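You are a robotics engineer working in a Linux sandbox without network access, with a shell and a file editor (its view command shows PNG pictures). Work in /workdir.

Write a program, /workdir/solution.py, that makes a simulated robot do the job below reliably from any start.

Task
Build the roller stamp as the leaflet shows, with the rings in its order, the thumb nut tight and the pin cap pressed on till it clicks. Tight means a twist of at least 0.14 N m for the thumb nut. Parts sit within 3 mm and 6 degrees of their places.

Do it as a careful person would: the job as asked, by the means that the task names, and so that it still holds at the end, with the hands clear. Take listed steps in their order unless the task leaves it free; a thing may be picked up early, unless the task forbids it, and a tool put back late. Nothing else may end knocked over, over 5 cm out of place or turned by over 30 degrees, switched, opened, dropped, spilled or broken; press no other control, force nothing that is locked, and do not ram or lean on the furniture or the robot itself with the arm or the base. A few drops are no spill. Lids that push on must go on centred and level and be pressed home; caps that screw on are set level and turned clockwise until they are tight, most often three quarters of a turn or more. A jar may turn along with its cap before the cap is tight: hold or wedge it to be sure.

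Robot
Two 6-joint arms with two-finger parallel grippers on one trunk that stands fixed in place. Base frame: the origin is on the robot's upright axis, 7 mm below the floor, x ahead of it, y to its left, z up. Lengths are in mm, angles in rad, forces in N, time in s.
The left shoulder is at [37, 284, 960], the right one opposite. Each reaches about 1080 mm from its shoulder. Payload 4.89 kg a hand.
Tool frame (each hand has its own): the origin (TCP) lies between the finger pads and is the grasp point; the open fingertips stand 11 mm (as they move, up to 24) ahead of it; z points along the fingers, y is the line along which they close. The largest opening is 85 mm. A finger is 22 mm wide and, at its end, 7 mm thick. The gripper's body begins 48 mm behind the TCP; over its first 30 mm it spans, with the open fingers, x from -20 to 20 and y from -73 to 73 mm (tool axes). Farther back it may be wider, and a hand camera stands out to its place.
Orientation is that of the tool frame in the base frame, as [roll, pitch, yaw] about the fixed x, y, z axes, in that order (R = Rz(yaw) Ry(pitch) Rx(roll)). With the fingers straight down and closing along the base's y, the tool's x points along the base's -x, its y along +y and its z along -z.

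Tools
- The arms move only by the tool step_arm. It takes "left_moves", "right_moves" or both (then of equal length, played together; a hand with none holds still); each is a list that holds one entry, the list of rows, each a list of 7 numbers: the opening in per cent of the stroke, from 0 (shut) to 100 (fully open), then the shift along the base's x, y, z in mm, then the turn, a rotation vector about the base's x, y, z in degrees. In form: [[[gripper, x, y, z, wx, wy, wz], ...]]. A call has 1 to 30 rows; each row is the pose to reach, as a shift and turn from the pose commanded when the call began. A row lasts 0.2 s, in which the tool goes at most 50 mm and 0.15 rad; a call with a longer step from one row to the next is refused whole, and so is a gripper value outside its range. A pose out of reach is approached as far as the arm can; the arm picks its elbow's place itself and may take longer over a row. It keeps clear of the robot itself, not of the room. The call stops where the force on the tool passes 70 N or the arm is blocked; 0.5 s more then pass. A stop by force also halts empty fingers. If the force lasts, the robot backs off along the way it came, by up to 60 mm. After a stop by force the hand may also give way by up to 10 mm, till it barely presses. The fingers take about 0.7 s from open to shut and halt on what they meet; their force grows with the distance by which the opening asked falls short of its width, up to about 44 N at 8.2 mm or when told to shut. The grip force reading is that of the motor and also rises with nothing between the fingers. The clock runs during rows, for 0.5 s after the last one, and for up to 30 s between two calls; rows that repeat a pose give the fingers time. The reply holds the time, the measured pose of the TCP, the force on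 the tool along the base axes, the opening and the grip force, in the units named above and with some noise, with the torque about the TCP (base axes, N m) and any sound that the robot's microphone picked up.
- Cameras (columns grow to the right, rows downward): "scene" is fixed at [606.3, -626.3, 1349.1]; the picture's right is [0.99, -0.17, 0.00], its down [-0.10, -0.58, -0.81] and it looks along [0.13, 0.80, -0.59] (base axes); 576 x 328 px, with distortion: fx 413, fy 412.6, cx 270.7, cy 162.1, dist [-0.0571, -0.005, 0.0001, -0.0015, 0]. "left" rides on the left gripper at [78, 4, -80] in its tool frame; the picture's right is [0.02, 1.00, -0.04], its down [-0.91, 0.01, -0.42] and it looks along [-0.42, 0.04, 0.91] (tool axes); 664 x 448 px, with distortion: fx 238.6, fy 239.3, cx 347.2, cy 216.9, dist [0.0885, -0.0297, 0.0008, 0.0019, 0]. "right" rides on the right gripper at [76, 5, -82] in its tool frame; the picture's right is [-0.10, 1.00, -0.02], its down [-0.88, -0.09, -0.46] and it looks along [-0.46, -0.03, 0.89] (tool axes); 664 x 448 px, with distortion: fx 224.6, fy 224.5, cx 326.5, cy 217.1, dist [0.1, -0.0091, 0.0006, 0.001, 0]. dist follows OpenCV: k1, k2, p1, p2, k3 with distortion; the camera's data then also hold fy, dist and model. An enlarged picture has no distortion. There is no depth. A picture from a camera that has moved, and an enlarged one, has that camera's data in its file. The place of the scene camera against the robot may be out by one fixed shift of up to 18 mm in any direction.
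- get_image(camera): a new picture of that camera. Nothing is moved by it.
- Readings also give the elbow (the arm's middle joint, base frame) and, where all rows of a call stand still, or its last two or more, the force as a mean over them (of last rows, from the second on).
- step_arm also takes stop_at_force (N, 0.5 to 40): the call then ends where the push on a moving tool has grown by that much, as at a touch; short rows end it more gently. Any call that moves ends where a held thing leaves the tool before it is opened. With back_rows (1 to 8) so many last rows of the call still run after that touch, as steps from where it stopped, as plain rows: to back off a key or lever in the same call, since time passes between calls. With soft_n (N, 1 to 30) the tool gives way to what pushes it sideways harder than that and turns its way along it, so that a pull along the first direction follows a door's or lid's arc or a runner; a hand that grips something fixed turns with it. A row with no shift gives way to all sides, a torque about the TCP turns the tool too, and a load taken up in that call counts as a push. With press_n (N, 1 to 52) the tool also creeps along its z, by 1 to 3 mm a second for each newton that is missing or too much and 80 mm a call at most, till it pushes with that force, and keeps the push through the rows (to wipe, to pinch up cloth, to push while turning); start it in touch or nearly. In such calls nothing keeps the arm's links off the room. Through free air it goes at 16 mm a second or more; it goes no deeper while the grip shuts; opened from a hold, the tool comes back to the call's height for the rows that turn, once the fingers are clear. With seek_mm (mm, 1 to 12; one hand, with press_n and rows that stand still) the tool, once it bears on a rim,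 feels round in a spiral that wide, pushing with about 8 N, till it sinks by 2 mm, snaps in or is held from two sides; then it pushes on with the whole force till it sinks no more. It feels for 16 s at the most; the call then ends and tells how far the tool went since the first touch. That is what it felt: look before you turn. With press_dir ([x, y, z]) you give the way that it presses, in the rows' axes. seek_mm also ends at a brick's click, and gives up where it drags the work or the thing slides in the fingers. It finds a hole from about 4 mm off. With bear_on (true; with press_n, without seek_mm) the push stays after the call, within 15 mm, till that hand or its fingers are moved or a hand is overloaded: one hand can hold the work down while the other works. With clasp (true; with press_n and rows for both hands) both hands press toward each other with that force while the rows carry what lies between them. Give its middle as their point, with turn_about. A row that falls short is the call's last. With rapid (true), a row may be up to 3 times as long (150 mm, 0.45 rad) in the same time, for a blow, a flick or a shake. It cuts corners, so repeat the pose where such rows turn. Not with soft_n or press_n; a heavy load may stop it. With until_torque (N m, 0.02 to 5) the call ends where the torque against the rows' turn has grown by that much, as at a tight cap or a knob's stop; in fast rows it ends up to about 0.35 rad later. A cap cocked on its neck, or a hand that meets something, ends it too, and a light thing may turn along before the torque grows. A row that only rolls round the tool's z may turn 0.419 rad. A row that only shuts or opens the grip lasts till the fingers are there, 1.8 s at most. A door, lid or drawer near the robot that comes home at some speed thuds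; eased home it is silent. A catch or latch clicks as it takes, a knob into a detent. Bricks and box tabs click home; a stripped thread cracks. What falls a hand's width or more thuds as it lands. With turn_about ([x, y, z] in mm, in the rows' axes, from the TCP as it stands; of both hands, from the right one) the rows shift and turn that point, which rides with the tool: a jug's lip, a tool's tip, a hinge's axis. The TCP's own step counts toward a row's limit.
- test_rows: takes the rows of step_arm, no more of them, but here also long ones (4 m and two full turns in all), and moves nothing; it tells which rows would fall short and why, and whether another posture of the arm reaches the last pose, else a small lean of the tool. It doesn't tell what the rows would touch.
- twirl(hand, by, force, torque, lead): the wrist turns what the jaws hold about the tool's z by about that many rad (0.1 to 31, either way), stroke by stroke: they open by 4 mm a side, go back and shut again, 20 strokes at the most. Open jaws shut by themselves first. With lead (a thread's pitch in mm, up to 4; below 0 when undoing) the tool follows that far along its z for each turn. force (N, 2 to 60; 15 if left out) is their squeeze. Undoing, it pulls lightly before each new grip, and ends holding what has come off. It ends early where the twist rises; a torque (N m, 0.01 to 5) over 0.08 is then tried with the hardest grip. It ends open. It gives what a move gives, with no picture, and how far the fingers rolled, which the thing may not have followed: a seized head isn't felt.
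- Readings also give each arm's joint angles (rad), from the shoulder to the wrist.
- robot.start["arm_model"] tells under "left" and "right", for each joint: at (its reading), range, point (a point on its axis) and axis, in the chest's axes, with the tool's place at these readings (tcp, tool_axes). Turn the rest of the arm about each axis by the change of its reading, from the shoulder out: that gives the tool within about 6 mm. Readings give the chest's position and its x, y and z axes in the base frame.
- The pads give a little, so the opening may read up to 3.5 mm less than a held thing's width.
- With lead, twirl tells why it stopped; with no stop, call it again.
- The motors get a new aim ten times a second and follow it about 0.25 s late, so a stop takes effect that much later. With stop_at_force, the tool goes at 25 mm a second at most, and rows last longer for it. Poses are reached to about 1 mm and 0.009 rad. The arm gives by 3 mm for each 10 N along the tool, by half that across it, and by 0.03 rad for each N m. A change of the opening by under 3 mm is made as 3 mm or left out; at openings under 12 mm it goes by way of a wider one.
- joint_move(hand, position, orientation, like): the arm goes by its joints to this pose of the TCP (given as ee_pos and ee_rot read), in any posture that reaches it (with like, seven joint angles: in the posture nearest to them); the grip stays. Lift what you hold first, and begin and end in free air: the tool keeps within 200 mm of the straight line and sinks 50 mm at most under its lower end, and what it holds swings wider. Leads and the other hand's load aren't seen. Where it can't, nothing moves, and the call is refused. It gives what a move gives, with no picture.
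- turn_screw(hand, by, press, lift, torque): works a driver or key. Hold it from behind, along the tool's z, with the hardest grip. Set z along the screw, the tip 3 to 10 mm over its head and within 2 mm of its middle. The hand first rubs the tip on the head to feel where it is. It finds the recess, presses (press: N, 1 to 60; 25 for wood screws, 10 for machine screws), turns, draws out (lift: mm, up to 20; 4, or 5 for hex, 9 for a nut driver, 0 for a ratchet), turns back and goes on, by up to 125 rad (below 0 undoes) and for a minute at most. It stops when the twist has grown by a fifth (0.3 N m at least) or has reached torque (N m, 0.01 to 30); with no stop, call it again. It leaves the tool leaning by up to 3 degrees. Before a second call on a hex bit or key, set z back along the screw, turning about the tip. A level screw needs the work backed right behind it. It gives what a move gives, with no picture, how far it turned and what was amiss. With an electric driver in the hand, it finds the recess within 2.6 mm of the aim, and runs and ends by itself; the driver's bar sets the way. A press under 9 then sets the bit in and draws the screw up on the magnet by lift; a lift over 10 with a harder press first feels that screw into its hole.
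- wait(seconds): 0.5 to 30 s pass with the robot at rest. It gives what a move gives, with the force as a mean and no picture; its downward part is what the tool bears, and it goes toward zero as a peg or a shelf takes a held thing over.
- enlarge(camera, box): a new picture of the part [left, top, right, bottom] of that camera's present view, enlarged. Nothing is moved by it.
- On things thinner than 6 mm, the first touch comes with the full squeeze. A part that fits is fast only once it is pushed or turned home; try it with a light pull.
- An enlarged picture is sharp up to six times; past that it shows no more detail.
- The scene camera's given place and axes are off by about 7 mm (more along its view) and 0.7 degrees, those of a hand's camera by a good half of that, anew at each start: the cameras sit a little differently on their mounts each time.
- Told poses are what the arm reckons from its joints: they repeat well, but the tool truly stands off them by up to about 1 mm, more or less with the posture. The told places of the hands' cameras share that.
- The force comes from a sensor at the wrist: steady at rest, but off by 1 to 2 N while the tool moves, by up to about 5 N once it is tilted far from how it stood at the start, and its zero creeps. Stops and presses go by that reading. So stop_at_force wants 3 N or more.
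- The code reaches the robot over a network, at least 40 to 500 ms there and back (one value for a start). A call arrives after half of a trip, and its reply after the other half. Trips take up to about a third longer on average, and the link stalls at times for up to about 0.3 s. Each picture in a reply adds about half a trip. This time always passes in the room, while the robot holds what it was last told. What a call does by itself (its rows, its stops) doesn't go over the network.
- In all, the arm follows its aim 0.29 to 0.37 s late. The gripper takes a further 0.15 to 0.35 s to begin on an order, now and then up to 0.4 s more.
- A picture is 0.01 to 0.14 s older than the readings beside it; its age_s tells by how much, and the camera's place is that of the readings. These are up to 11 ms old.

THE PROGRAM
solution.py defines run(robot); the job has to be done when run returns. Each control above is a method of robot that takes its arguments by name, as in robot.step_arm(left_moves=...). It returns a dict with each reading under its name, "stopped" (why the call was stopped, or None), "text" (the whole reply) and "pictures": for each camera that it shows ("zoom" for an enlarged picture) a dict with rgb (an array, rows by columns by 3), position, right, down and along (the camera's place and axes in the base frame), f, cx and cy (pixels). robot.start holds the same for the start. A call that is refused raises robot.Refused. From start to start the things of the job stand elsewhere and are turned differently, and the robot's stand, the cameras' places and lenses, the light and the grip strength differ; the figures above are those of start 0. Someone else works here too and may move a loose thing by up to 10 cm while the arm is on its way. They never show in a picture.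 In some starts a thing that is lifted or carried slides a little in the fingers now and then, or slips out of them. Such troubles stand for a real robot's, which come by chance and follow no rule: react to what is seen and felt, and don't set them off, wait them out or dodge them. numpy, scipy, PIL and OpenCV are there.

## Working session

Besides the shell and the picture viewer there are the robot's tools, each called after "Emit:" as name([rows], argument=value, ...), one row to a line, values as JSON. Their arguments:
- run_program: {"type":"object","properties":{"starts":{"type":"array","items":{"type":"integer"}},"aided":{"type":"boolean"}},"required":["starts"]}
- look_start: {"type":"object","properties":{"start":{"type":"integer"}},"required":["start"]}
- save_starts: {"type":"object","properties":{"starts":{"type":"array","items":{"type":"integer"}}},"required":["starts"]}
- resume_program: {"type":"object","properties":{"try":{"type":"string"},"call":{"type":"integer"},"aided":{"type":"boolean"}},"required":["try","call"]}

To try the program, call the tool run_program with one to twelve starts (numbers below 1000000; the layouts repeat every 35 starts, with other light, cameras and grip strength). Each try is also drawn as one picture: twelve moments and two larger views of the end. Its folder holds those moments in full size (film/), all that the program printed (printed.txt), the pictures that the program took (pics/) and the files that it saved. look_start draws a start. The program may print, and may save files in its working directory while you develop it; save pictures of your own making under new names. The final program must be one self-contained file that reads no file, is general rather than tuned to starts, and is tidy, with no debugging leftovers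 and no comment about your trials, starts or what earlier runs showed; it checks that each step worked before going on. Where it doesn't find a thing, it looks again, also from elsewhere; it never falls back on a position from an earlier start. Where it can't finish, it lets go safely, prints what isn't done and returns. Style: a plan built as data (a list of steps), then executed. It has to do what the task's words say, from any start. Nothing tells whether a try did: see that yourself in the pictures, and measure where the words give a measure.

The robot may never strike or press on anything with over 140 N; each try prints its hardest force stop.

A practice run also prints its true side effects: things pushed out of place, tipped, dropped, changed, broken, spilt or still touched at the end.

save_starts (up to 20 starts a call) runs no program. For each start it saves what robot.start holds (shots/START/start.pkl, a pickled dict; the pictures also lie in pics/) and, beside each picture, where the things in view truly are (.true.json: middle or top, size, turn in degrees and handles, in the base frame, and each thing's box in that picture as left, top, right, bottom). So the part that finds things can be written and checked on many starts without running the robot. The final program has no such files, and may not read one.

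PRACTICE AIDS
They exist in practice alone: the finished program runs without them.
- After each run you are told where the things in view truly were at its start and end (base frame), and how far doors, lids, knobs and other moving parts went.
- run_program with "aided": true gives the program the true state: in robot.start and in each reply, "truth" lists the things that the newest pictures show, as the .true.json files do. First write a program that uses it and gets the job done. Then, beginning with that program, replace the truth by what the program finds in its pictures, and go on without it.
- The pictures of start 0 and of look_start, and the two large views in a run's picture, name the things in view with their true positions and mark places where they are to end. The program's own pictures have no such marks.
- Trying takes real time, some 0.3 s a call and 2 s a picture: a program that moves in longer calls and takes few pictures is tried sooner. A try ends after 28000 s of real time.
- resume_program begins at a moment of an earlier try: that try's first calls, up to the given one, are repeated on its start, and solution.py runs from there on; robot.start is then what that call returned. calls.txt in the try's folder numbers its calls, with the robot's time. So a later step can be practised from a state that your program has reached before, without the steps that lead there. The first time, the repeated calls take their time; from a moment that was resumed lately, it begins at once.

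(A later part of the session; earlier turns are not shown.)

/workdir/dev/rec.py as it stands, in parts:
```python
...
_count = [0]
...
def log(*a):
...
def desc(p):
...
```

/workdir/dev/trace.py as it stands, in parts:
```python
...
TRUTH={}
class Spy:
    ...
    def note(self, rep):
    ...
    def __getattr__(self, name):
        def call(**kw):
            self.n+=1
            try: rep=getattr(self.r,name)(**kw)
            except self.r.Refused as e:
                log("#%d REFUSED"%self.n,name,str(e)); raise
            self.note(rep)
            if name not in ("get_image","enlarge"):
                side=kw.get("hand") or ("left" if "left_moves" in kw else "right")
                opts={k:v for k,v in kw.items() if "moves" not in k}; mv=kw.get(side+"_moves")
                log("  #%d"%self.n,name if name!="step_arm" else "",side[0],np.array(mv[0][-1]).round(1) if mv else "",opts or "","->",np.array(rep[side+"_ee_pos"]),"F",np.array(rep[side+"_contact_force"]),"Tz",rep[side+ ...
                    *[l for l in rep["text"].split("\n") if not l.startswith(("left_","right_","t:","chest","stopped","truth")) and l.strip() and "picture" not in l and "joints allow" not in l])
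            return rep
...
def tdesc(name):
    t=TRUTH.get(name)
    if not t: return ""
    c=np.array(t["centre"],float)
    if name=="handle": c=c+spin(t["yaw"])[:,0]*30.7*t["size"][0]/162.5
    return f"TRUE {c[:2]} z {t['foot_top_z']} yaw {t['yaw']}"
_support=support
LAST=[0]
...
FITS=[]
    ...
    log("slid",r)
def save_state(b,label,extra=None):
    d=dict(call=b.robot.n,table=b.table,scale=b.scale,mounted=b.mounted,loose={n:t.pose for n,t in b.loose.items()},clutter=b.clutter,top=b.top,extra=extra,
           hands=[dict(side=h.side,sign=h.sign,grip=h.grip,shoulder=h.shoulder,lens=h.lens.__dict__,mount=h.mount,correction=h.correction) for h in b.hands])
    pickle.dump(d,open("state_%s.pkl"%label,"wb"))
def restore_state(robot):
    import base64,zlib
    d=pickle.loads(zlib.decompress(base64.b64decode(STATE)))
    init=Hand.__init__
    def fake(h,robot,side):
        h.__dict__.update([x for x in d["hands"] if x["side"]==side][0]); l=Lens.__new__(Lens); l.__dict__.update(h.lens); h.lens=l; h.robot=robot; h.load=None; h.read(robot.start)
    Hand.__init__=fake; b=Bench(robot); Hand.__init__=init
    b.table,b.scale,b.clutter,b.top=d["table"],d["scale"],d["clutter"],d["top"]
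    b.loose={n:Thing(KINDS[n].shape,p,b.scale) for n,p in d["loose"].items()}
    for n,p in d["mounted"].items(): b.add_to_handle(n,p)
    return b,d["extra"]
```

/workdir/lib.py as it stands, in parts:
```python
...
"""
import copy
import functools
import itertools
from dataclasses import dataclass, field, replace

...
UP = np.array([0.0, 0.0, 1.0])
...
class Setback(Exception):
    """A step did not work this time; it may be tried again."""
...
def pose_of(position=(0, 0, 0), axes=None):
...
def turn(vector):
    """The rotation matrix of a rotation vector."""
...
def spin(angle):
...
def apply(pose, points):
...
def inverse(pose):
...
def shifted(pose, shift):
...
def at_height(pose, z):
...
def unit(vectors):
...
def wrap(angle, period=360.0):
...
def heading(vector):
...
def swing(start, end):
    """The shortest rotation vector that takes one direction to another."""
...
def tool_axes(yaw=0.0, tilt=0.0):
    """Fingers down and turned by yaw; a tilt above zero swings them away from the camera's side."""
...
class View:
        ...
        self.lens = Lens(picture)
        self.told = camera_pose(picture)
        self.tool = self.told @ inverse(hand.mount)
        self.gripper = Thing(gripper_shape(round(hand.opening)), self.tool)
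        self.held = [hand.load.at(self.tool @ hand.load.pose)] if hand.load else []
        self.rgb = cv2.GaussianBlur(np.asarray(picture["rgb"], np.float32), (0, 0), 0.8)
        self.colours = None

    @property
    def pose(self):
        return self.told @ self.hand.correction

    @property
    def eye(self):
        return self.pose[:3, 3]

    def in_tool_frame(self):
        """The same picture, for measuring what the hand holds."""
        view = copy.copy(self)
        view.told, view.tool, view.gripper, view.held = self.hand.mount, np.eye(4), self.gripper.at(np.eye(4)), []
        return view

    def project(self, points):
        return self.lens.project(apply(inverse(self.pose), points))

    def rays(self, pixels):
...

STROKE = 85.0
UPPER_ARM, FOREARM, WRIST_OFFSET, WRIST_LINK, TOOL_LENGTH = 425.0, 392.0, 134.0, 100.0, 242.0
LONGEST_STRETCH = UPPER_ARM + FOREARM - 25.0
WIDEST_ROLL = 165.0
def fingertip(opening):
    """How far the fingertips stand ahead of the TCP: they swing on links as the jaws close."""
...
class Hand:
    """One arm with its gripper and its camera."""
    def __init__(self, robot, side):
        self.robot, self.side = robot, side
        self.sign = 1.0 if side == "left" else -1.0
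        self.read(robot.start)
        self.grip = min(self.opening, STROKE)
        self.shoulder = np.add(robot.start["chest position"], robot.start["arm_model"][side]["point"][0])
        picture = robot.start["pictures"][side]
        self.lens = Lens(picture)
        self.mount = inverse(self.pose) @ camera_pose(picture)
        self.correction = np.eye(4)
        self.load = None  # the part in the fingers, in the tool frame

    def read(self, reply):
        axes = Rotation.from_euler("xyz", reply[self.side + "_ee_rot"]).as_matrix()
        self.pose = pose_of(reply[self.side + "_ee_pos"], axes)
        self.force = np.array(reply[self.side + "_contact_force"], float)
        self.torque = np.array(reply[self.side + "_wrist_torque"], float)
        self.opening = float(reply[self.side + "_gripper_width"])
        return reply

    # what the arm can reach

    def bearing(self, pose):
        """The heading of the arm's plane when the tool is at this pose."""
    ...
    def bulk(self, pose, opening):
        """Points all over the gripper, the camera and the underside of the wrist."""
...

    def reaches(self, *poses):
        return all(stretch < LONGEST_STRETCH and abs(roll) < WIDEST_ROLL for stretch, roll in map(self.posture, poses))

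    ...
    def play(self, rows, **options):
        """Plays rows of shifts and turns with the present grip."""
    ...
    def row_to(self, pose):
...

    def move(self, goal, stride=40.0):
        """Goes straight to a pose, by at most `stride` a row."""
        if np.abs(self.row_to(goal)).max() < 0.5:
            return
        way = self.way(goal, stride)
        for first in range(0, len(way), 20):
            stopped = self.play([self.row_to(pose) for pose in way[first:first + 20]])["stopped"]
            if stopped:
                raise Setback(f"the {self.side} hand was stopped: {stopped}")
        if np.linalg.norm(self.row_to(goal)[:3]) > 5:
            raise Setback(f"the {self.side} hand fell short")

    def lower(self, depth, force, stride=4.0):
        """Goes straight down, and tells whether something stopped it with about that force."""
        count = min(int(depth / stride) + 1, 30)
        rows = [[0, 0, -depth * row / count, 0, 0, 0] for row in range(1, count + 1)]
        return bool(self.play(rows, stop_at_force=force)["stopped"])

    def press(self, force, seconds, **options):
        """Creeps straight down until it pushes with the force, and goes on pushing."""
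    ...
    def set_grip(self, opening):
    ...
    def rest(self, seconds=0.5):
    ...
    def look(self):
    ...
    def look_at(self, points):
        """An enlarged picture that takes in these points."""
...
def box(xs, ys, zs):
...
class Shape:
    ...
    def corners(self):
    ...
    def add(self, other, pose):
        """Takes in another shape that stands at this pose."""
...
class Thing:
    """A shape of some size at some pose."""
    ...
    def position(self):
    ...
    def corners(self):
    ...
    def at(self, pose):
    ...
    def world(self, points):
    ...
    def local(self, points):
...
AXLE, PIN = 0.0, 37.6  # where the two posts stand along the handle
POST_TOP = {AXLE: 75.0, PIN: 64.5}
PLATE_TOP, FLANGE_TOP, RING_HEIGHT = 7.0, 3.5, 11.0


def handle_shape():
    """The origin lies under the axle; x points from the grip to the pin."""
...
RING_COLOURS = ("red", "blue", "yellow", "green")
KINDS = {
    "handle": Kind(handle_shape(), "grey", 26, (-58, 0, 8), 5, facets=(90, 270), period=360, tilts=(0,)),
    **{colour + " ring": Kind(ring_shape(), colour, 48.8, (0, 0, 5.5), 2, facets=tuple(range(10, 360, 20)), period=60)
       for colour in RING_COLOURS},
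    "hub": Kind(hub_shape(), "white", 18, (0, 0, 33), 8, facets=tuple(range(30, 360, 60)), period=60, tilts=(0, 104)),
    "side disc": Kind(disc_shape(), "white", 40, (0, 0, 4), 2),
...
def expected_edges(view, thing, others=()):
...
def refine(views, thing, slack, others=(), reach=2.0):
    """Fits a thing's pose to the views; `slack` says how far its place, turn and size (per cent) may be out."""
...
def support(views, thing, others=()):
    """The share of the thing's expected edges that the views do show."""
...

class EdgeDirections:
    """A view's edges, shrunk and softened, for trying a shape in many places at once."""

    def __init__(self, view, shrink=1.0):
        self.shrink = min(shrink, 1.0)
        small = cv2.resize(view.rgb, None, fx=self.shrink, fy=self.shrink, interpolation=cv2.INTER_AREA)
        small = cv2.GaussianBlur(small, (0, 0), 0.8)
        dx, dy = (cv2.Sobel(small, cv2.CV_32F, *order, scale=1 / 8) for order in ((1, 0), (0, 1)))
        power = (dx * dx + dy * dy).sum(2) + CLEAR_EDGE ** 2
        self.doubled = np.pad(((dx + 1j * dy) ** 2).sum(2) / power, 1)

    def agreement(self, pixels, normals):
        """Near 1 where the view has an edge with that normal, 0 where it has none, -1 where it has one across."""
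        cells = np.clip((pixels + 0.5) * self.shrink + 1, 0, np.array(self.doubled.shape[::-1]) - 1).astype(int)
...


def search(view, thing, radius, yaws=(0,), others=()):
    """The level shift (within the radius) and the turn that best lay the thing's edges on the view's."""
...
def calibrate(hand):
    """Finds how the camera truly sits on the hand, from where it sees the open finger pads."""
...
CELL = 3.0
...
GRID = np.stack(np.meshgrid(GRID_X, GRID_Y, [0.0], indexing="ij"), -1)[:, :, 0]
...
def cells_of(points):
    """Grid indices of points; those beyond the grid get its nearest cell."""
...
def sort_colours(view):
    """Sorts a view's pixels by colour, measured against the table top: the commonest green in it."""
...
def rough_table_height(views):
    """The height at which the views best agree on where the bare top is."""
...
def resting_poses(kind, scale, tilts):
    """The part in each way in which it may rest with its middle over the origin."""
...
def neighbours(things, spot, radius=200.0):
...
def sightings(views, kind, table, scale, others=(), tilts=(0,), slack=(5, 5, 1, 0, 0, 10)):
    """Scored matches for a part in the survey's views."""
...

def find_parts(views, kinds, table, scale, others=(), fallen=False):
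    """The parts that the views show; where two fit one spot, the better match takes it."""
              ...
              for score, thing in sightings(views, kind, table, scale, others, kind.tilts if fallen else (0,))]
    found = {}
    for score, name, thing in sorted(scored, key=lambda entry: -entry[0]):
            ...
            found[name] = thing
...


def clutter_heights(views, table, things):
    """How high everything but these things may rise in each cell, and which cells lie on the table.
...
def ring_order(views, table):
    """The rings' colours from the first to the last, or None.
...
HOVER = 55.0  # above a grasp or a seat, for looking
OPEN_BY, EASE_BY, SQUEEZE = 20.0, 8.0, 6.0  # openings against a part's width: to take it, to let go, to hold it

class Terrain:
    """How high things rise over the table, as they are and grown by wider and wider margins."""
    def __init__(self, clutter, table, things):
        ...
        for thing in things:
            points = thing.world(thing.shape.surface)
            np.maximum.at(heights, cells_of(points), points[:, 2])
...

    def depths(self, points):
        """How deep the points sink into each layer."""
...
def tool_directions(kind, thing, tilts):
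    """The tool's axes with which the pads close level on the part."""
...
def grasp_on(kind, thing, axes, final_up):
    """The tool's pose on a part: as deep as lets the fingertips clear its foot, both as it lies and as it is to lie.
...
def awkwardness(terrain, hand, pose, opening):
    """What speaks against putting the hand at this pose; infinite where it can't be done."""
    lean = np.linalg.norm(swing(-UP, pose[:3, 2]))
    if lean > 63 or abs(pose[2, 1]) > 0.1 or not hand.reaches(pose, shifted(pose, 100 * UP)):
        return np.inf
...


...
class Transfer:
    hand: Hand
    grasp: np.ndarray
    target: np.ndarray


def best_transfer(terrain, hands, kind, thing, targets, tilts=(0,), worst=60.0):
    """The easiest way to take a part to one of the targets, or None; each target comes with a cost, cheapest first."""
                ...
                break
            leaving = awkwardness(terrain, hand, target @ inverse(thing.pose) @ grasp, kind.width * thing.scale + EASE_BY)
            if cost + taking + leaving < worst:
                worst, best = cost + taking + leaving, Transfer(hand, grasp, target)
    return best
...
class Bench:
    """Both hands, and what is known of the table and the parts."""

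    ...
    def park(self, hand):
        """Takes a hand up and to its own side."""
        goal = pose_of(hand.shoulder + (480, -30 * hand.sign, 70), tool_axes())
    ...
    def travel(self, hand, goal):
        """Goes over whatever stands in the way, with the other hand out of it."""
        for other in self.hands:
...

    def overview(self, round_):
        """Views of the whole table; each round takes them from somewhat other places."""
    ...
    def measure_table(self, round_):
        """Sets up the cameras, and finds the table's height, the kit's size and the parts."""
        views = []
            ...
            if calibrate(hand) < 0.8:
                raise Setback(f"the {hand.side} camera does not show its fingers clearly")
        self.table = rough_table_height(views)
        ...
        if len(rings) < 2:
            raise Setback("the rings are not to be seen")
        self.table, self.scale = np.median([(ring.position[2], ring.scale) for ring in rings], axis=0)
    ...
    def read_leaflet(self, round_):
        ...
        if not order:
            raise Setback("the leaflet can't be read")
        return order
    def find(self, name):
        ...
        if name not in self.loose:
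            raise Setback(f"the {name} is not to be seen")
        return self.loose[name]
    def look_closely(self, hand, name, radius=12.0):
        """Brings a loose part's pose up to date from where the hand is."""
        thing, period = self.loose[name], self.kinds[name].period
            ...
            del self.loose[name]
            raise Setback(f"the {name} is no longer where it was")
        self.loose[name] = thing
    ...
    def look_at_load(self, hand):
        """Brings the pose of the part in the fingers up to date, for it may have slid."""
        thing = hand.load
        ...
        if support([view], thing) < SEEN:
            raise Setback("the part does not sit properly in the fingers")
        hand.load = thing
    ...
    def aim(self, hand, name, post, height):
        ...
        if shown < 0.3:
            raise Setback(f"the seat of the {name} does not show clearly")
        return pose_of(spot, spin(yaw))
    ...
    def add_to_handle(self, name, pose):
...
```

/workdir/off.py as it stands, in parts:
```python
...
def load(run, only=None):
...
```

```bash
cd /workdir
rm src/85_fasten.py
python - <<'EOF'
p='/workdir/src/30_hand.py'; s=open(p).read()
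a=s.index('    def move(self'); b=s.index('    def lower')
s=s[:a]+'''    def move(self, goal, within=2.0, stride=40.0):
        """Goes straight to a pose, and makes up for a miss of more than `within` mm or degrees."""
        for _ in range(3):
            if np.abs(self.row_to(goal)).max() < within:
                return
            way = self.way(goal, stride)
            for first in range(0, len(way), 21):
                stopped = self.play([self.row_to(pose) for pose in way[first:first + 21]])["stopped"]
                if stopped:
                    raise Setback(f"the {self.side} hand was stopped: {stopped}")
        if np.abs(self.row_to(goal)).max() > 4 * within:
            raise Setback(f"the {self.side} hand fell short")

'''+s[b:]
s=s.replace('''        self.read(robot.start)
''','''        self.clicked = False  # whether a click was heard since the hand last took a part
        self.read(robot.start)
''')
s=s.replace('''        return reply

    # what''','''        self.clicked |= any(word in str(reply.get("heard")) for word in ("snap", "click"))
        return reply

    @property
    def grips(self):
        """Whether something keeps the fingers from closing as far as they were told."""
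        return self.opening > self.grip + 2

    # what''')
s=s.replace('''        self.force = np.array(reply[self.side + "_contact_force"], float)
        self.torque = np.array(reply[self.side + "_wrist_torque"], float)
''','''        self.twist = float(reply[self.side + "_wrist_torque"][2])
''')
s=s.replace('''STROKE = 85.0
''','''STROKE = 85.0
FINE = 0.6  # as near as the arm can be brought to a pose
''')
s=s.replace('''    def reaches(self, *poses):''','''    def distance(self, points):
        return np.linalg.norm((points - self.shoulder)[..., :2], axis=-1)

    def reaches(self, *poses):''')
open(p,'w').write(s)

p='/workdir/src/70_room.py'; s=open(p).read()
s=s.replace('20.0, 8.0, 6.0','20.0, 8.0, 9.0')
s=s.replace('lean > 63','lean > 65')
s=s.replace('''    grasp: np.ndarray
    target: np.ndarray
''','''    grasp: np.ndarray  # the tool's pose where it takes the part
    release: np.ndarray  # and where it lets go
    final_up: np.ndarray
''')
s=s.replace('''            leaving = awkwardness(terrain, hand, target @ inverse(thing.pose) @ grasp, kind.width * thing.scale + EASE_BY)
''','''            release = target @ inverse(thing.pose) @ grasp
            leaving = awkwardness(terrain, hand, release, kind.width * thing.scale + EASE_BY)
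''').replace('Transfer(hand, grasp, target)','Transfer(hand, grasp, release, target[2, :3])')
open(p,'w').write(s)

p='/workdir/src/60_survey.py'; s=open(p).read()
a=s.index('def find_parts'); b=s.index('    found = {}')
s=s[:a]+'''def find_parts(views, kinds, level, scale, others=(), fallen=False):
    """The parts that the views show resting at that level; where two fit one spot, the better match takes it."""
    scored = []
    for name, kind in kinds.items():
        matches = sightings(views, kind, level, scale, others)
        if fallen:
            tumbled = sightings(views, kind, level, scale, others, kind.tilts, slack=(5, 5, 5, 10, 10, 10))
            matches += [(0.85 * score, thing) for score, thing in tumbled]
        scored += [(score, name, thing) for score, thing in matches]
'''+s[b:]
open(p,'w').write(s)

p='/workdir/src/50_fit.py'; s=open(p).read()
s=s.replace('''class EdgeDirections:''','''def best_fit(view, starts, slack, others=(), reach=2.0):
    """Fits a thing from each of several starts; gives the best fit and its support."""
    fits = [refine([view], start, slack, others, reach) for start in starts]
    return max(((fit, support([view], fit, others)) for fit in fits), key=lambda entry: entry[1])


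class EdgeDirections:''')
open(p,'w').write(s)

p='/workdir/src/45_parts.py'; s=open(p).read()
s=s.replace('''PLATE_TOP, FLANGE_TOP, RING_HEIGHT = 7.0, 3.5, 11.0
''','''PLATE_TOP, FLANGE_TOP, RING_HEIGHT = 7.0, 3.5, 11.0
DISC_SEAT, THREAD_START, NUT_SEAT, CAP_SEAT = 55.5, 70.0, 65.0, 59.0  # heights of these parts' feet on the handle
''')
open(p,'w').write(s)
EOF
cat > src/80_bench.py <<'EOF'


# ------------------------------------------------------------------------------- the workbench

SEEN = 0.5  # the share of its edges that has to show for a part to count as seen


def surroundings(points, margin):
    return (np.reshape(points, (-1, 1, 3)) + margin * box((-1, 1), (-1, 1), (0,))).reshape(-1, 3)


class Bench:
    """Both hands, and what is known of the table and the parts."""

    def __init__(self, robot):
        self.hands = [Hand(robot, side) for side in ("left", "right")]
        self.kinds = dict(KINDS)  # the handle's grows with what is put on it
        self.loose = {}  # name: thing; a part that is neither here nor mounted is in a hand or astray
        self.mounted = {}  # name: pose on the handle
        self.unsure = set()  # parts that may have fallen over
        self.taken = None  # the name of the part last taken, and the tool's pose then
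        self.order = None  # the rings' colours
        self.table, self.scale, self.clutter, self.top = None, 1.0, None, None
        self.rounds = collections.Counter()

    def others(self, *names):
        return [thing for name, thing in self.loose.items() if name not in names]

    def terrain(self, *without):
        return Terrain(self.clutter, self.table, self.others(*without))

    def width(self, name):
        return KINDS[name].width * self.scale

    def partner(self, hand):
        return next(other for other in self.hands if other is not hand)

    def nearest_hand(self, point):
        return min(self.hands, key=lambda hand: np.linalg.norm(hand.pose[:3, 3] - point))

    def on_handle(self, name):
        """The bare handle or a part on it."""
        return Thing(KINDS[name].shape, self.loose["handle"].pose @ self.mounted.get(name, np.eye(4)), self.scale)

    def stamp_without(self, name):
        return [self.on_handle(other) for other in ("handle", *self.mounted) if other != name]

    def note_mounted(self, name, post, height, yaw):
        handle, shape = self.loose["handle"], handle_shape()
        self.mounted[name] = pose_of(self.scale * np.array([post, 0, height]), spin(yaw - handle.yaw))
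        for other, pose in self.mounted.items():
            shape.add(KINDS[other].shape, pose_of(pose[:3, 3] / self.scale, pose[:3, :3]))
        self.kinds["handle"] = replace(KINDS["handle"], shape=shape, colour="mixed")
        self.loose["handle"] = replace(handle, shape=shape)

    def aside(self, purpose):
        """A shift that is different each time that one looks again for the same purpose."""
        count = self.rounds[purpose]
        self.rounds[purpose] += 1
        return 35 * (count > 0) * spin(130 * count)[:, 0]


# getting about


def park(hand):
    """Takes a hand up and to its own side."""
    goal = pose_of(hand.shoulder + (480, -30 * hand.sign, 70), tool_axes())
    hand.move(at_height(hand.pose, max(hand.pose[2, 3], goal[2, 3] - 130)), within=10.0)
    hand.move(goal, within=10.0)


def travel(bench, hand, goal):
    """Goes over whatever stands in the way, with the other hand out of it."""
    park(bench.partner(hand))
    terrain, height = bench.terrain(), max(hand.pose[2, 3], goal[2, 3])
    for pose in [hand.pose, *hand.way(goal, stride=10.0)]:
        points = hand.bulk(pose, hand.opening)
        if hand.load:
            points = np.vstack([points, apply(pose, hand.load.surface)])
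        height += terrain.depths(points + (height - pose[2, 3] - 12) * UP)[-1]
    for pose in (at_height(hand.pose, height), at_height(goal, height), goal):
        hand.move(pose)


# looking over the table


def look_from(hand, place, tilt=0.0):
    """A view from a place on the left, or from its mirror image for the right hand."""
    hand.move(pose_of(place * (1, hand.sign, 1), tool_axes(0, tilt)), within=10.0)
    return sort_colours(hand.look())


def overview(bench):
    views, places = [], [(660, 290, 210), (815, 230, 210), (730, 50, 210)] + bench.aside("overview") + bench.table * UP
    for hand in bench.hands:
        park(bench.partner(hand))
        park(hand)
        hand.set_grip(STROKE)
        views += [look_from(hand, place) for place in places]
    return views


def take_stock(bench, views, fallen=False):
    """Finds the loose parts and maps what else stands on the table."""
    known = bench.loose
    bench.loose = {name: thing for name, thing in known.items() if name == "handle"}
    for raised in (0, 10, 22, 34, 46, 60) if fallen else (0,):
        kinds = {name: kind for name, kind in bench.kinds.items() if name not in {*bench.mounted, *bench.loose}}
        for name, thing in find_parts(views, kinds, bench.table + raised, bench.scale, bench.others(), fallen).items():
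            stayed = name in known and np.linalg.norm(known[name].middle - thing.middle) < 4
            bench.loose[name] = known[name] if stayed else thing
            if fallen and not stayed:
                bench.unsure.add(name)
    bench.clutter, bench.top = clutter_heights(views, bench.table, bench.others())


def survey_table(bench):
    """Sets up the cameras, and finds the table's height, the kit's size and the parts."""
    views, aside = [], bench.aside("table")
    for hand in bench.hands:
        hand.set_grip(STROKE)
        views.append(look_from(hand, (680, 200, hand.shoulder[2] + 80) + aside))
        if calibrate(hand) < 0.75:
            raise Setback(f"the {hand.side} camera does not show its fingers clearly")
    bench.table = rough_table_height(views)
    views = overview(bench)
    rings = [thing for colour in RING_COLOURS for score, thing in
             sightings(views, KINDS[colour + " ring"], bench.table, 1.0, slack=(5, 5, 15, 0, 0, 10, 10))[:1] if score > 0.4]
    if len(rings) < 2:
        raise Setback("the rings are not to be seen")
    bench.table, bench.scale = np.median([(ring.position[2], ring.scale) for ring in rings], axis=0)
    take_stock(bench, views)


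def read_leaflet(bench):
    views, place = [], (750, 80, bench.table + 320) + bench.aside("leaflet")
    for hand in reversed(bench.hands):
        park(bench.partner(hand))
        views.append(look_from(hand, place, tilt=48))
        park(hand)
    bench.order = ring_order(views, bench.table)
    if not bench.order:
        raise Setback("the leaflet can't be read")


def find(bench, name):
    """Where a part is; one that has gone astray is looked for."""
    if name not in bench.loose:
        take_stock(bench, overview(bench), fallen=True)
    if name not in bench.loose:
        raise Setback(f"the {name} is not to be seen")
    return bench.loose[name]


# looking from close by


def resting_pose(view, kind, thing, others):
    """Tries a part that may have fallen over in each way in which it can rest."""
    spot, fits = np.append(thing.middle[:2], thing.corners[:, 2].min()), []
    groups = [[pose.at(shifted(pose.pose, spot)) for pose in resting_poses(kind, thing.scale, (tilt,))] for tilt in kind.tilts]
    for group in (*groups, [thing]):
        starts = sorted((search(view, start, 6.0, others=others) for start in group),
                        key=lambda start: -support([view], start, others))
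        fit, shown = best_fit(view, starts[:6], (3, 3, 2, 1, 1, 5), others)
        fits.append(((shown - SEEN) * np.sqrt(len(expected_edges(view, fit, others).points)), fit))
    return max(fits, key=lambda entry: entry[0])[1]


def look_closely(bench, hand, name, radius=12.0):
    """Brings a loose part's pose up to date from where the hand is."""
    thing, kind = bench.loose[name], bench.kinds[name]
    others = neighbours(bench.others(name), thing.position)
    view = hand.look_at(surroundings(thing.corners, radius))
    if name == "handle":
        thing = thing.at(pose_of((*thing.position[:2], bench.table), spin(thing.yaw)))
    elif name in bench.unsure:
        thing = resting_pose(view, kind, thing, others)
    span = {0: 0, 60: 30, 360: 10}[kind.period]
    starts = [thing, search(view, thing, radius, np.arange(-span, span + 1, 2), others)]
    thing, shown = best_fit(view, starts, (3, 3, 0.7, 0, 0, 5), others)
    expected = bench.loose.pop(name)
    if shown < SEEN * (0.8 if name == "handle" else 1):
        raise Setback(f"the {name} is no longer where it was")
    bench.loose[name] = thing
    bench.unsure.discard(name)
    if np.linalg.norm(swing(expected.pose[:3, 2], thing.pose[:3, 2])) > 8:
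        raise Setback(f"the {name} lies otherwise than it seemed from afar")


def look_at_mounted(bench, hand, name, points=None, yaws=(0,)):
    """The bare handle or a part on it, as an enlarged picture shows it."""
    thing, others = bench.on_handle(name), bench.stamp_without(name)
    view = hand.look_at(surroundings(thing.corners if points is None else thing.world(points), 6))
    thing, shown = best_fit(view, [thing, search(view, thing, 2.0, yaws, others)], (1, 1, 0.5, 0, 0, 3), others, reach=1.0)
    if shown < 0.6 * SEEN:
        raise Setback(f"the {name} does not show clearly")
    return thing


def look_at_load(hand):
    """Brings the pose of the part in the fingers up to date, for it may have slid."""
    thing = hand.load
    view = hand.look_at(surroundings(apply(hand.pose, thing.corners), 8)).in_tool_frame()
    starts = [thing.at(shifted(thing.pose, slide)) for slide in box((0, -3, 3), (0,), (-3, 0, 3, 6))]
    thing, shown = best_fit(view, starts, (2, 0.3, 2, 0, 2, 2), reach=1.5)
    if shown < SEEN:
        raise Setback("the part does not sit properly in the fingers")
    hand.load = thing
EOF
cat > src/82_handling.py <<'EOF'


# ------------------------------------------------------------------------------ handling parts

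EASY_REACH = 835.0  # from the shoulder, with the fingers straight down
TILTS = (0, -10, 10, -20, 20, -30, 30, -40, 40, -50, -60)


def pick_up(bench, name, transfer):
    hand, kind = transfer.hand, bench.kinds[name]
    closing = transfer.grasp[:3, 1]
    tilt = -swing(-UP, transfer.grasp[:3, 2]) @ closing

    def grasp():
        axes = max(tool_directions(kind, bench.loose[name], [tilt]), key=lambda axes: axes[:, 1] @ closing)
        return grasp_on(kind, bench.loose[name], axes, transfer.final_up)

    travel(bench, hand, shifted(transfer.grasp, HOVER * UP))
    hand.set_grip(bench.width(name) + OPEN_BY)
    look_closely(bench, hand, name)
    hand.move(shifted(grasp(), HOVER * UP), within=1.0)
    if hand.lower(hand.pose[2, 3] - grasp()[2, 3], force=5):
        del bench.loose[name]
        raise Setback(f"something is in the way of taking the {name}")
    look_closely(bench, hand, name, radius=8.0)
    hand.move(grasp(), FINE)
    hand.set_grip(bench.width(name) - SQUEEZE)
    thing = bench.loose.pop(name)
    if abs(hand.opening - bench.width(name)) > 4:
        raise Setback(f"the fingers did not close on the {name}")
    thing = thing.at(inverse(hand.pose) @ thing.pose)
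    hand.load = thing.at(shifted(thing.pose, (0, -thing.world(kind.hold)[1], 0)))
    hand.clicked, bench.taken = False, (name, hand.pose)


def let_go(hand):
    hand.load = None
    hand.set_grip(hand.opening + EASE_BY)


def put_down(bench, hand, name, release):
    travel(bench, hand, shifted(release, 20 * UP))
    hand.lower(24, force=4, stride=1.0)
    bench.loose[name] = hand.load.at(hand.pose @ hand.load.pose)
    let_go(hand)
    hand.move(shifted(hand.pose, 40 * UP))


def free_places(bench, name, turns, cost):
    """Poses on the bare table for a part, in each of the turns; they come with their costs, cheapest first."""
    thing, places = bench.loose[name], []
    room = CELL * ndimage.distance_transform_edt((bench.terrain(name).layers[0] < bench.table + 1) & bench.top)
    spots = GRID[::5, ::5][room[::5, ::5] > 20] + bench.table * UP
    for axes in turns:
        turned = thing.at(pose_of(axes=axes))
        gaps = room[cells_of(spots[:, None] + turned.surface[::7])].min(1)
        costs = cost(spots, axes) + 250 / np.clip(gaps, 1, 45) + np.linalg.norm(spots - thing.position, axis=1) / 30
        lift = -turned.corners[:, 2].min() * UP
        places += [(total, pose_of(spot + lift, axes)) for total, spot in zip(costs[gaps > 8], spots[gaps > 8])]
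    return sorted(places, key=lambda place: place[0])[:1500]


def relocate(bench, name, places):
    transfer = best_transfer(bench.terrain(name), bench.hands, bench.kinds[name], bench.loose[name], places, TILTS, 200)
    if not transfer:
        del bench.loose[name]
        raise Setback(f"there is no way to take the {name}")
    pick_up(bench, name, transfer)
    put_down(bench, transfer.hand, name, transfer.release)


def lay_ready(bench, name):
    """Sets a part down free and within easy reach: upright, or on its side if it was upside down."""
    turns = [spin(yaw) for yaw in range(0, 360, 30)]
    if bench.loose[name].tilt > 135:
        across = bench.loose[name].pose[1, :3]
        turns = [axes @ turn(90 * unit(across * (1, 1, 0))) for axes in turns]

    def cost(spots, _):
        return np.maximum(np.min([hand.distance(spots) for hand in bench.hands], axis=0) - EASY_REACH + 30, 0) / 2

    relocate(bench, name, free_places(bench, name, turns, cost))


def brace(bench, handle):
    """The hand that steadies the handle by its grip while the other one turns the nut, and its pose."""
    hand = max(bench.hands, key=lambda hand: -hand.sign * handle.pose[1, 0])
    return hand, grasp_on(replace(KINDS["handle"], hold=(-90, 0, 8)), handle, tool_axes(handle.yaw, 35), UP)


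def unhandiness(bench, spots, axes):
    """How far the handle's posts would be out of easy reach, and how far its grip from pointing to one side."""
    posts = [spots + post * bench.scale * axes[:, 0] for post in POST_TOP]
    beyond = np.max([hand.distance(points) for hand in bench.hands for points in posts], axis=0) - EASY_REACH
    return np.maximum(beyond, 0) + 2 * max(abs(abs(heading(axes[:, 0])) - 72) - 28, 0)


def place_handle(bench):
    """Sees to it that both hands can work on the handle where it lies."""
    handle = find(bench, "handle")
    terrain = bench.terrain(*(name for name in KINDS if name not in ("ink roller", "pin cap")))

    def workable(pose, tolerance):
        return (unhandiness(bench, pose[:3, 3], pose[:3, :3]) < tolerance
                and awkwardness(terrain, *brace(bench, handle.at(pose)), bench.width("handle") + OPEN_BY) < tolerance + 5)

    if not workable(handle.pose, 40 if bench.mounted else 20):
        places = free_places(bench, "handle", [spin(yaw) for yaw in range(0, 360, 10)],
                             lambda spots, axes: unhandiness(bench, spots, axes) + abs(wrap(heading(axes[:, 0]) - handle.yaw)) / 30)
        relocate(bench, "handle", (place for place in places if workable(place[1], 15)))
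        look_closely(bench, bench.nearest_hand(bench.loose["handle"].position), "handle")
EOF
cat > src/84_building.py <<'EOF'


# ---------------------------------------------------------------------- putting the parts on


def lookout(bench, axes, post, hanging=25.0):
    """A pose from which the hand's camera sees the post, past what hangs so far below the TCP."""
    top = bench.loose["handle"].world((post, 0, POST_TOP[AXLE]))
    return pose_of(top + (hanging + 18) * UP - 28 * axes[:, 0], axes)


def look_down_on(bench, post):
    """Brings the nearest hand over a post, and the handle's pose up to date."""
    hand = bench.nearest_hand(find(bench, "handle").position)
    travel(bench, hand, lookout(bench, tool_axes(heading(-hand.pose[:3, 0])), post))
    hand.set_grip(max(hand.grip, 45))
    look_closely(bench, hand, "handle")
    return hand


def seats(bench, name, post, height):
    """The poses in which a part may sit on its post."""
    spot = bench.loose["handle"].world((post, 0, height))
    yaws = bench.on_handle("hub").yaw + np.arange(0, 360, 60) if name.endswith("ring") else np.arange(0, 360, 15)
    return [(0, pose_of(spot, spin(yaw))) for yaw in yaws]


def way_to_seat(bench, name, post, height):
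    """How to take a part to its seat; one that lies too far, hemmed in or fallen over is first laid ready."""
    for _ in range(4):
        handle = find(bench, "handle")
        if unhandiness(bench, handle.position, spin(90)) > 40:
            place_handle(bench)
        thing = find(bench, name)
        targets = seats(bench, name, post, height)
        transfer = thing.tilt < 6 and best_transfer(bench.terrain(name), bench.hands, KINDS[name], thing, targets)
        if transfer:
            return transfer
        lay_ready(bench, name)
    raise Setback(f"there is no way to bring the {name} to its seat")


def aim(bench, hand, name, post, height):
    """The seat of the part in the hand, as that hand's own camera shows it."""
    look_closely(bench, hand, "handle")
    if name.endswith("ring"):
        hub = look_at_mounted(bench, hand, "hub", yaws=range(-30, 30, 2))
        bench.note_mounted("hub", AXLE, PLATE_TOP, hub.yaw)
        spot = hub.world((0, 0, height - PLATE_TOP))
    else:
        spot = look_at_mounted(bench, hand, "handle", box(POST_TOP, (0,), (40, POST_TOP[AXLE]))).world((post, 0, height))
    look_at_load(hand)
    yaw = heading((hand.pose @ hand.load.pose)[:3, 0])
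    return pose_of(spot, spin(yaw + wrap(hub.yaw - yaw, 60) if name.endswith("ring") else yaw))


def slide_on(hand, seat, drop, feel_for_hole):
    """Lowers the held part over its post with a light push; tells whether it came down to its seat."""
    def left_to_go():
        if not hand.grips:
            raise Setback("the part slipped out of the fingers")
        return (hand.pose @ hand.load.pose)[2, 3] - seat[2, 3]

    above = shifted(seat, (drop + 5) * UP) @ inverse(hand.load.pose)
    hand.move(at_height(above, hand.pose[2, 3]))
    hand.move(above, FINE, stride=15.0)
    for _ in range(2):
        hand.press(6, 1 + left_to_go() / 15)
        if left_to_go() < 3:
            return True
    if feel_for_hole:
        hand.press(7, 0.6, seek_mm=3)
    else:
        hand.play([[0, 0, 0, 0, 0, 7 * np.sin(phase)] for phase in np.linspace(0, 2 * np.pi, 20)], press_n=5)
    hand.press(6, 1 + max(left_to_go(), 0) / 15)
    return left_to_go() < 3


def is_seated(bench, name, post, height):
    """Looks whether the part sits in its place; if it hangs higher up or on the other post, it counts as loose there."""
    hand, kind, others = look_down_on(bench, post), KINDS[name], bench.stamp_without(name)
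    handle = bench.loose["handle"]

    def placed(where, heights):
        return [Thing(kind.shape, pose_of(handle.world((where, 0, z))), bench.scale) for z in heights]

    view = hand.look_at(surroundings(placed(post, [height])[0].corners, 6))
    starts = [search(view, thing, 1.5, range(0, int(kind.period) + 1, 4), others) for thing in placed(post, [height])]
    thing, shown = best_fit(view, starts, (0.5, 0.5, 1, 0.5, 0.5, 3), others, reach=1.0)
    if shown > SEEN and np.linalg.norm(handle.local(thing.position) - (post, 0, height)) < 2.5 and thing.tilt < 4:
        bench.note_mounted(name, post, height, thing.yaw)
        return True
    hanging = placed(post, np.arange(height + 3, 78, 3)) + placed(AXLE + PIN - post, np.arange(PLATE_TOP, 66, 3))
    view = hand.look_at(surroundings([thing.corners for thing in hanging], 6))
    starts = [search(view, thing, 5.0, range(0, int(kind.period) + 1, 10), others) for thing in hanging]
    thing, shown = best_fit(view, starts, (2, 2, 2, 8, 8, 5), others)
    if shown > 1.2 * SEEN and not any(np.linalg.norm(thing.middle - other.middle) < 5 for other in others):
        bench.loose[name] = thing
    return False


def mount(bench, name, post, height):
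    """Takes a part from the table and slides it down a post until its foot is at that height."""
    if name not in bench.loose and bench.taken and bench.taken[0] == name and is_seated(bench, name, post, height):
        return
    transfer = way_to_seat(bench, name, post, height)
    hand, axes = transfer.hand, tool_axes(heading(-transfer.release[:3, 0]))
    pick_up(bench, name, transfer)
    for attempt in range(3):
        travel(bench, hand, lookout(bench, axes, post, hand.load.position[2]))
        seat = aim(bench, hand, name, post, height)
        if slide_on(hand, seat, (POST_TOP[post] - height) * bench.scale, feel_for_hole=attempt > 0):
            break
    else:
        raise Setback(f"the {name} does not slide on")
    let_go(hand)
    if not is_seated(bench, name, post, height):
        raise Setback(f"the {name} does not sit in its place")


def mount_ring(bench, index):
    mount(bench, bench.order[index] + " ring", AXLE, PLATE_TOP + FLANGE_TOP + index * RING_HEIGHT)
EOF
cat > src/86_fastening.py <<'EOF'


# ----------------------------------------------------------------------------------- fastening

PITCH = 1.0
TIGHT, AIMED_TWIST = 0.14, 0.22  # N m
STROKE_TURN = 300.0


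def steady_handle(bench):
    """One hand takes hold of the handle's grip, leaning away from the axle."""
    hand, grasp = brace(bench, bench.loose["handle"])
    travel(bench, hand, shifted(grasp, HOVER * UP))
    hand.set_grip(bench.width("handle") + OPEN_BY)
    look_closely(bench, hand, "handle")
    hand.move(shifted(brace(bench, bench.loose["handle"])[1], 30 * UP), FINE)
    if hand.lower(29, force=6):
        raise Setback("something is in the way of holding the handle")
    hand.set_grip(bench.width("handle") - SQUEEZE)
    if abs(hand.opening - bench.width("handle")) > 4:
        raise Setback("the fingers did not close on the handle")
    return hand


def take_nut(bench, hand):
    """Winds the open hand back, and grips the nut where the camera shows it; gives the nut's height."""
    axes = tool_axes(hand.bearing(hand.pose) + STROKE_TURN / 2)
    hand.move(pose_of(hand.pose[:3, 3], axes))
    nut = look_at_mounted(bench, hand, "thumb nut")
    height = bench.loose["handle"].local(nut.position)[2]
    bench.note_mounted("thumb nut", AXLE, height, nut.yaw)
    hand.move(grasp_on(KINDS["thumb nut"], nut, axes, UP), FINE, stride=10.0)
    hand.set_grip(bench.width("thumb nut") - SQUEEZE)
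    if not hand.grips:
        raise Setback("the fingers did not close on the thumb nut")
    return height


def run_down(hand):
    """One quick clockwise stroke; tells whether the nut met resistance."""
    rows = [[0, 0, -PITCH * angle / 360, 0, 0, -angle] for angle in np.linspace(0, STROKE_TURN, 31)[1:]]
    return bool(hand.play(rows, until_torque=0.08)["stopped"])


def twist_home(hand):
    """Turns on in small steps, reading the twist at rest after each; gives the greatest."""
    readings = [hand.twist]
    while len(readings) < 30 and max(readings) - readings[0] < AIMED_TWIST:
        hand.play([[0, 0, 0, 0, 0, -3]] * 3)
        readings.append(hand.twist)
    return max(readings)


def tighten_nut(bench):
    """Screws the nut down with one hand while the other keeps the handle from turning along."""
    place_handle(bench)
    holder = steady_handle(bench)
    hand = bench.partner(holder)
    above = pose_of(bench.on_handle("thumb nut").position + 60 * UP, tool_axes())
    hand.set_grip(bench.width("thumb nut") + OPEN_BY)
    hand.move(at_height(above, above[2, 3] + 60))
    hand.move(above)
    look_closely(bench, hand, "handle")
    snug, twist = False, 0.0
    for _ in range(18):
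        height = take_nut(bench, hand)
        strained = twist_home(hand) if snug else None
        snug = not snug and run_down(hand)
        hand.set_grip(bench.width("thumb nut") + 12)
        if strained is not None:
            twist = strained - hand.twist
            if twist > TIGHT + 0.015:
                break
    hand.move(above)
    park(hand)
    let_go(holder)
    park(holder)
    if twist < TIGHT or height > NUT_SEAT + 2.5:
        raise Setback("the thumb nut is not tight")
    print(f"The thumb nut took a twist of {twist:.2f} N m.")


def press_cap(bench):
    """Presses on the cap with the shut fingertips, a little harder each time, till it clicks."""
    hand = look_down_on(bench, PIN)
    if not hand.clicked:
        cap = look_at_mounted(bench, hand, "pin cap")
        above = pose_of((*cap.position[:2], cap.corners[:, 2].max() + fingertip(0) + 4), tool_axes(heading(-hand.pose[:3, 0])))
        hand.set_grip(0)
        hand.move(at_height(above, hand.pose[2, 3]))
        hand.move(above, FINE, stride=10.0)
        for force in range(4, 53, 6):
            if not hand.clicked:
                hand.press(force, 2)
        hand.move(shifted(above, 15 * UP))
        look_down_on(bench, PIN)
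    look_at_mounted(bench, hand, "pin cap")
    if not hand.clicked:
        raise Setback("the pin cap did not click")
EOF
cat > src/90_plan.py <<'EOF'


# ------------------------------------------------------------------------------------ the plan


def clear_hands(bench):
    """Puts back what a hand still carries, lets go of everything and takes both hands away."""
    for hand in sorted(bench.hands, key=lambda hand: -hand.pose[2, 3]):
        hand.rest()
        if hand.load and hand.grips:
            put_down(bench, hand, *bench.taken)
        if hand.load or hand.grips:
            let_go(hand)
        park(hand)


@dataclass(frozen=True)
class Step:
    text: str
    action: Callable
    arguments: tuple = ()
    attempts: int = 8


PLAN = [
    Step("find the parts", survey_table, attempts=4),
    Step("read the order of the rings from the leaflet", read_leaflet, attempts=5),
    Step("lay the handle where both hands can work on it", place_handle),
    Step("put the hub on the axle", mount, ("hub", AXLE, PLATE_TOP)),
    *(Step(f"put ring {index + 1} on the hub", mount_ring, (index,)) for index in range(len(RING_COLOURS))),
    Step("put the side disc on the axle", mount, ("side disc", AXLE, DISC_SEAT)),
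    Step("set the thumb nut on the thread", mount, ("thumb nut", AXLE, THREAD_START)),
    Step("tighten the thumb nut", tighten_nut, attempts=4),
    Step("put the ink roller on the pin", mount, ("ink roller", PIN, PLATE_TOP)),
    Step("set the pin cap on the pin", mount, ("pin cap", PIN, CAP_SEAT)),
    Step("press the pin cap on till it clicks", press_cap, attempts=3),
    Step("take the hands away", clear_hands, attempts=2),
]


def carry_out(step, bench, mishaps):
    """Tries a step until it has worked; after a setback the hands are cleared and it begins anew."""
    for _ in range(step.attempts):
        try:
            step.action(bench, *step.arguments)
            return True
        except mishaps as mishap:
            print(f"Setback in the step '{step.text}': {mishap}.")
        for _ in range(3):
            try:
                clear_hands(bench)
                break
            except mishaps as mishap:
                print(f"Setback in clearing the hands: {mishap}.")
    return False


def run(robot):
    bench = Bench(robot)
    for number, step in enumerate(PLAN):
        if not carry_out(step, bench, (Setback, robot.Refused)):
            print("Not done: " + "; ".join(left.text for left in PLAN[number:]) + ".")
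            return
    print("The roller stamp is built, with its rings in the order " + ", ".join(bench.order) + ".")
EOF
python - <<'EOF'
p='/workdir/src/10_geometry.py'; s=open(p).read()
s=s.replace('import copy','import collections\nimport copy').replace('from dataclasses import dataclass, field, replace','from dataclasses import dataclass, replace\nfrom typing import Callable'); open(p,'w').write(s)
p='/workdir/src/40_shapes.py'; s=open(p).read()
s=s.replace('''    @property
    def middle(self):''','''    @property
    def surface(self):
        return self.world(self.shape.surface)

    @property
    def yaw(self):
        return heading(self.pose[:3, 0])

    @property
    def middle(self):'''); open(p,'w').write(s)
p='/workdir/src/70_room.py'; s=open(p).read()
s=s.replace('thing.world(thing.shape.surface)','thing.surface'); open(p,'w').write(s)
p='/workdir/dev/trace.py'; s=open(p).read()
a=s.index('_support=support'); b=s.index('def save_state')
s=s[:a]+'''FITS=[]; LAST=[None,0]; SPY=[None]
def keep(name,thing):
    FITS.append((_count[0],name,thing.pose,thing.scale)); pickle.dump(FITS,open("fits.pkl","wb"))
def after(fn):
    def deco(f):
        old=globals()[fn]
        def new(*a,**k):
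            try: r=old(*a,**k)
            except Setback as e:
                log("SETBACK in",fn,e,"support",LAST[1]); raise
            f(r,*a,**k); return r
        globals()[fn]=new
    return deco
def name_of(t): return ([n for n,k in KINDS.items() if k.shape is t.shape] or ["handle"])[0]
@after("best_fit")
def _(r,view,*a,**k):
    LAST[:]=r; t=r[0]; n=name_of(t); who=sys._getframe(2).f_code.co_name; extra=""
    if who=="look_at_load": extra=f"in hand {t.position}"; t=t.at(view.hand.pose@t.pose)
    if FITS and FITS[-1][0]==_count[0]: FITS.pop()
    log(who,n,desc(t.pose),"up %.1f"%t.pose[2,2] if t.tilt>20 else "","sup",r[1],extra,tdesc(n)); keep(n,t)
@after("take_stock")
def _(r,b,*a,**k):
    log("stock: table",b.table,"scale",b.scale,"true",TRUTH.get("handle") and TRUTH["handle"]["size"][0]/162.5,"missing",set(KINDS)-{*b.loose,*b.mounted},"unsure",b.unsure)
    for n,t in b.loose.items(): log("    " if n not in b.unsure else "found",n,desc(t.pose),"up %.1f"%t.pose[2,2],tdesc(n))
@after("best_transfer")
def _(r,terrain,hands,kind,thing,*a,**k):
    log("transfer",name_of(thing),r and (r.hand.side,desc(r.grasp),desc(r.release),"awk %.1f %.1f"%(awkwardness(terrain,r.hand,r.grasp,kind.width*thing.scale+OPEN_BY),awkwardness(terrain,r.hand,r.release,kind.width*thing.scale+EASE_BY))))
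@after("slide_on")
def _(r,hand,seat,*a,**k):
    log("slid",r,(hand.pose@hand.load.pose)[:3,3]-seat[:3,3])
@after("is_seated")
def _(r,b,name,post,height):
    log("seated",r,b.loose["handle"].local(LAST[0].position)-(post,0,height))
@after("take_nut")
def _(r,*a): log("nut height",r)
@after("twist_home")
def _(r,*a): log("twist",r,"grip",SPY[0].last["left_finger_force"],SPY[0].last["right_finger_force"])
_carry=carry_out
def carry_out(step,b,mishaps):
    i=PLAN.index(step); log("=====",i,step.text,"call",SPY[0].n,"real %d"%(time.time()-T0))
    if b.clutter is not None: save_state(b,i,b.order)
    return _carry(step,b,mishaps)
_print=print
def print(*a,**k):
    _print(*a,**k)
    if "file" not in k: log("PRINT",*a)
_run=run; T0=time.time()
def run(robot):
    SPY[0]=Spy(robot); _run(SPY[0])
import sys
'''+s[b:]
s=s.replace("call=b.robot.n","call=SPY[0].n").replace('''    for n,p in d["mounted"].items(): b.add_to_handle(n,p)
    return b,d["extra"]''','''    for n,p in d["mounted"].items(): b.note_mounted(n,p[0,3]/b.scale,p[2,3]/b.scale,heading(p[:3,0])+b.loose["handle"].yaw)
    b.order=d["extra"]
    return b''').replace("            self.note(rep)\n","            self.note(rep)\n            if 'left_ee_pos' in rep: self.last=rep\n")
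s=s.replace('''yaw {t['yaw']}"''','''yaw {t['yaw']}"+(f" tilt {t['tilt']}" if t.get("tilt") else "")''')
open(p,'w').write(s)
EOF
./build.sh dev/rec.py dev/trace.py; python -m pyflakes lib.py 2>/dev/null | head; python -c "import lib"
```

```text
(no output)
```

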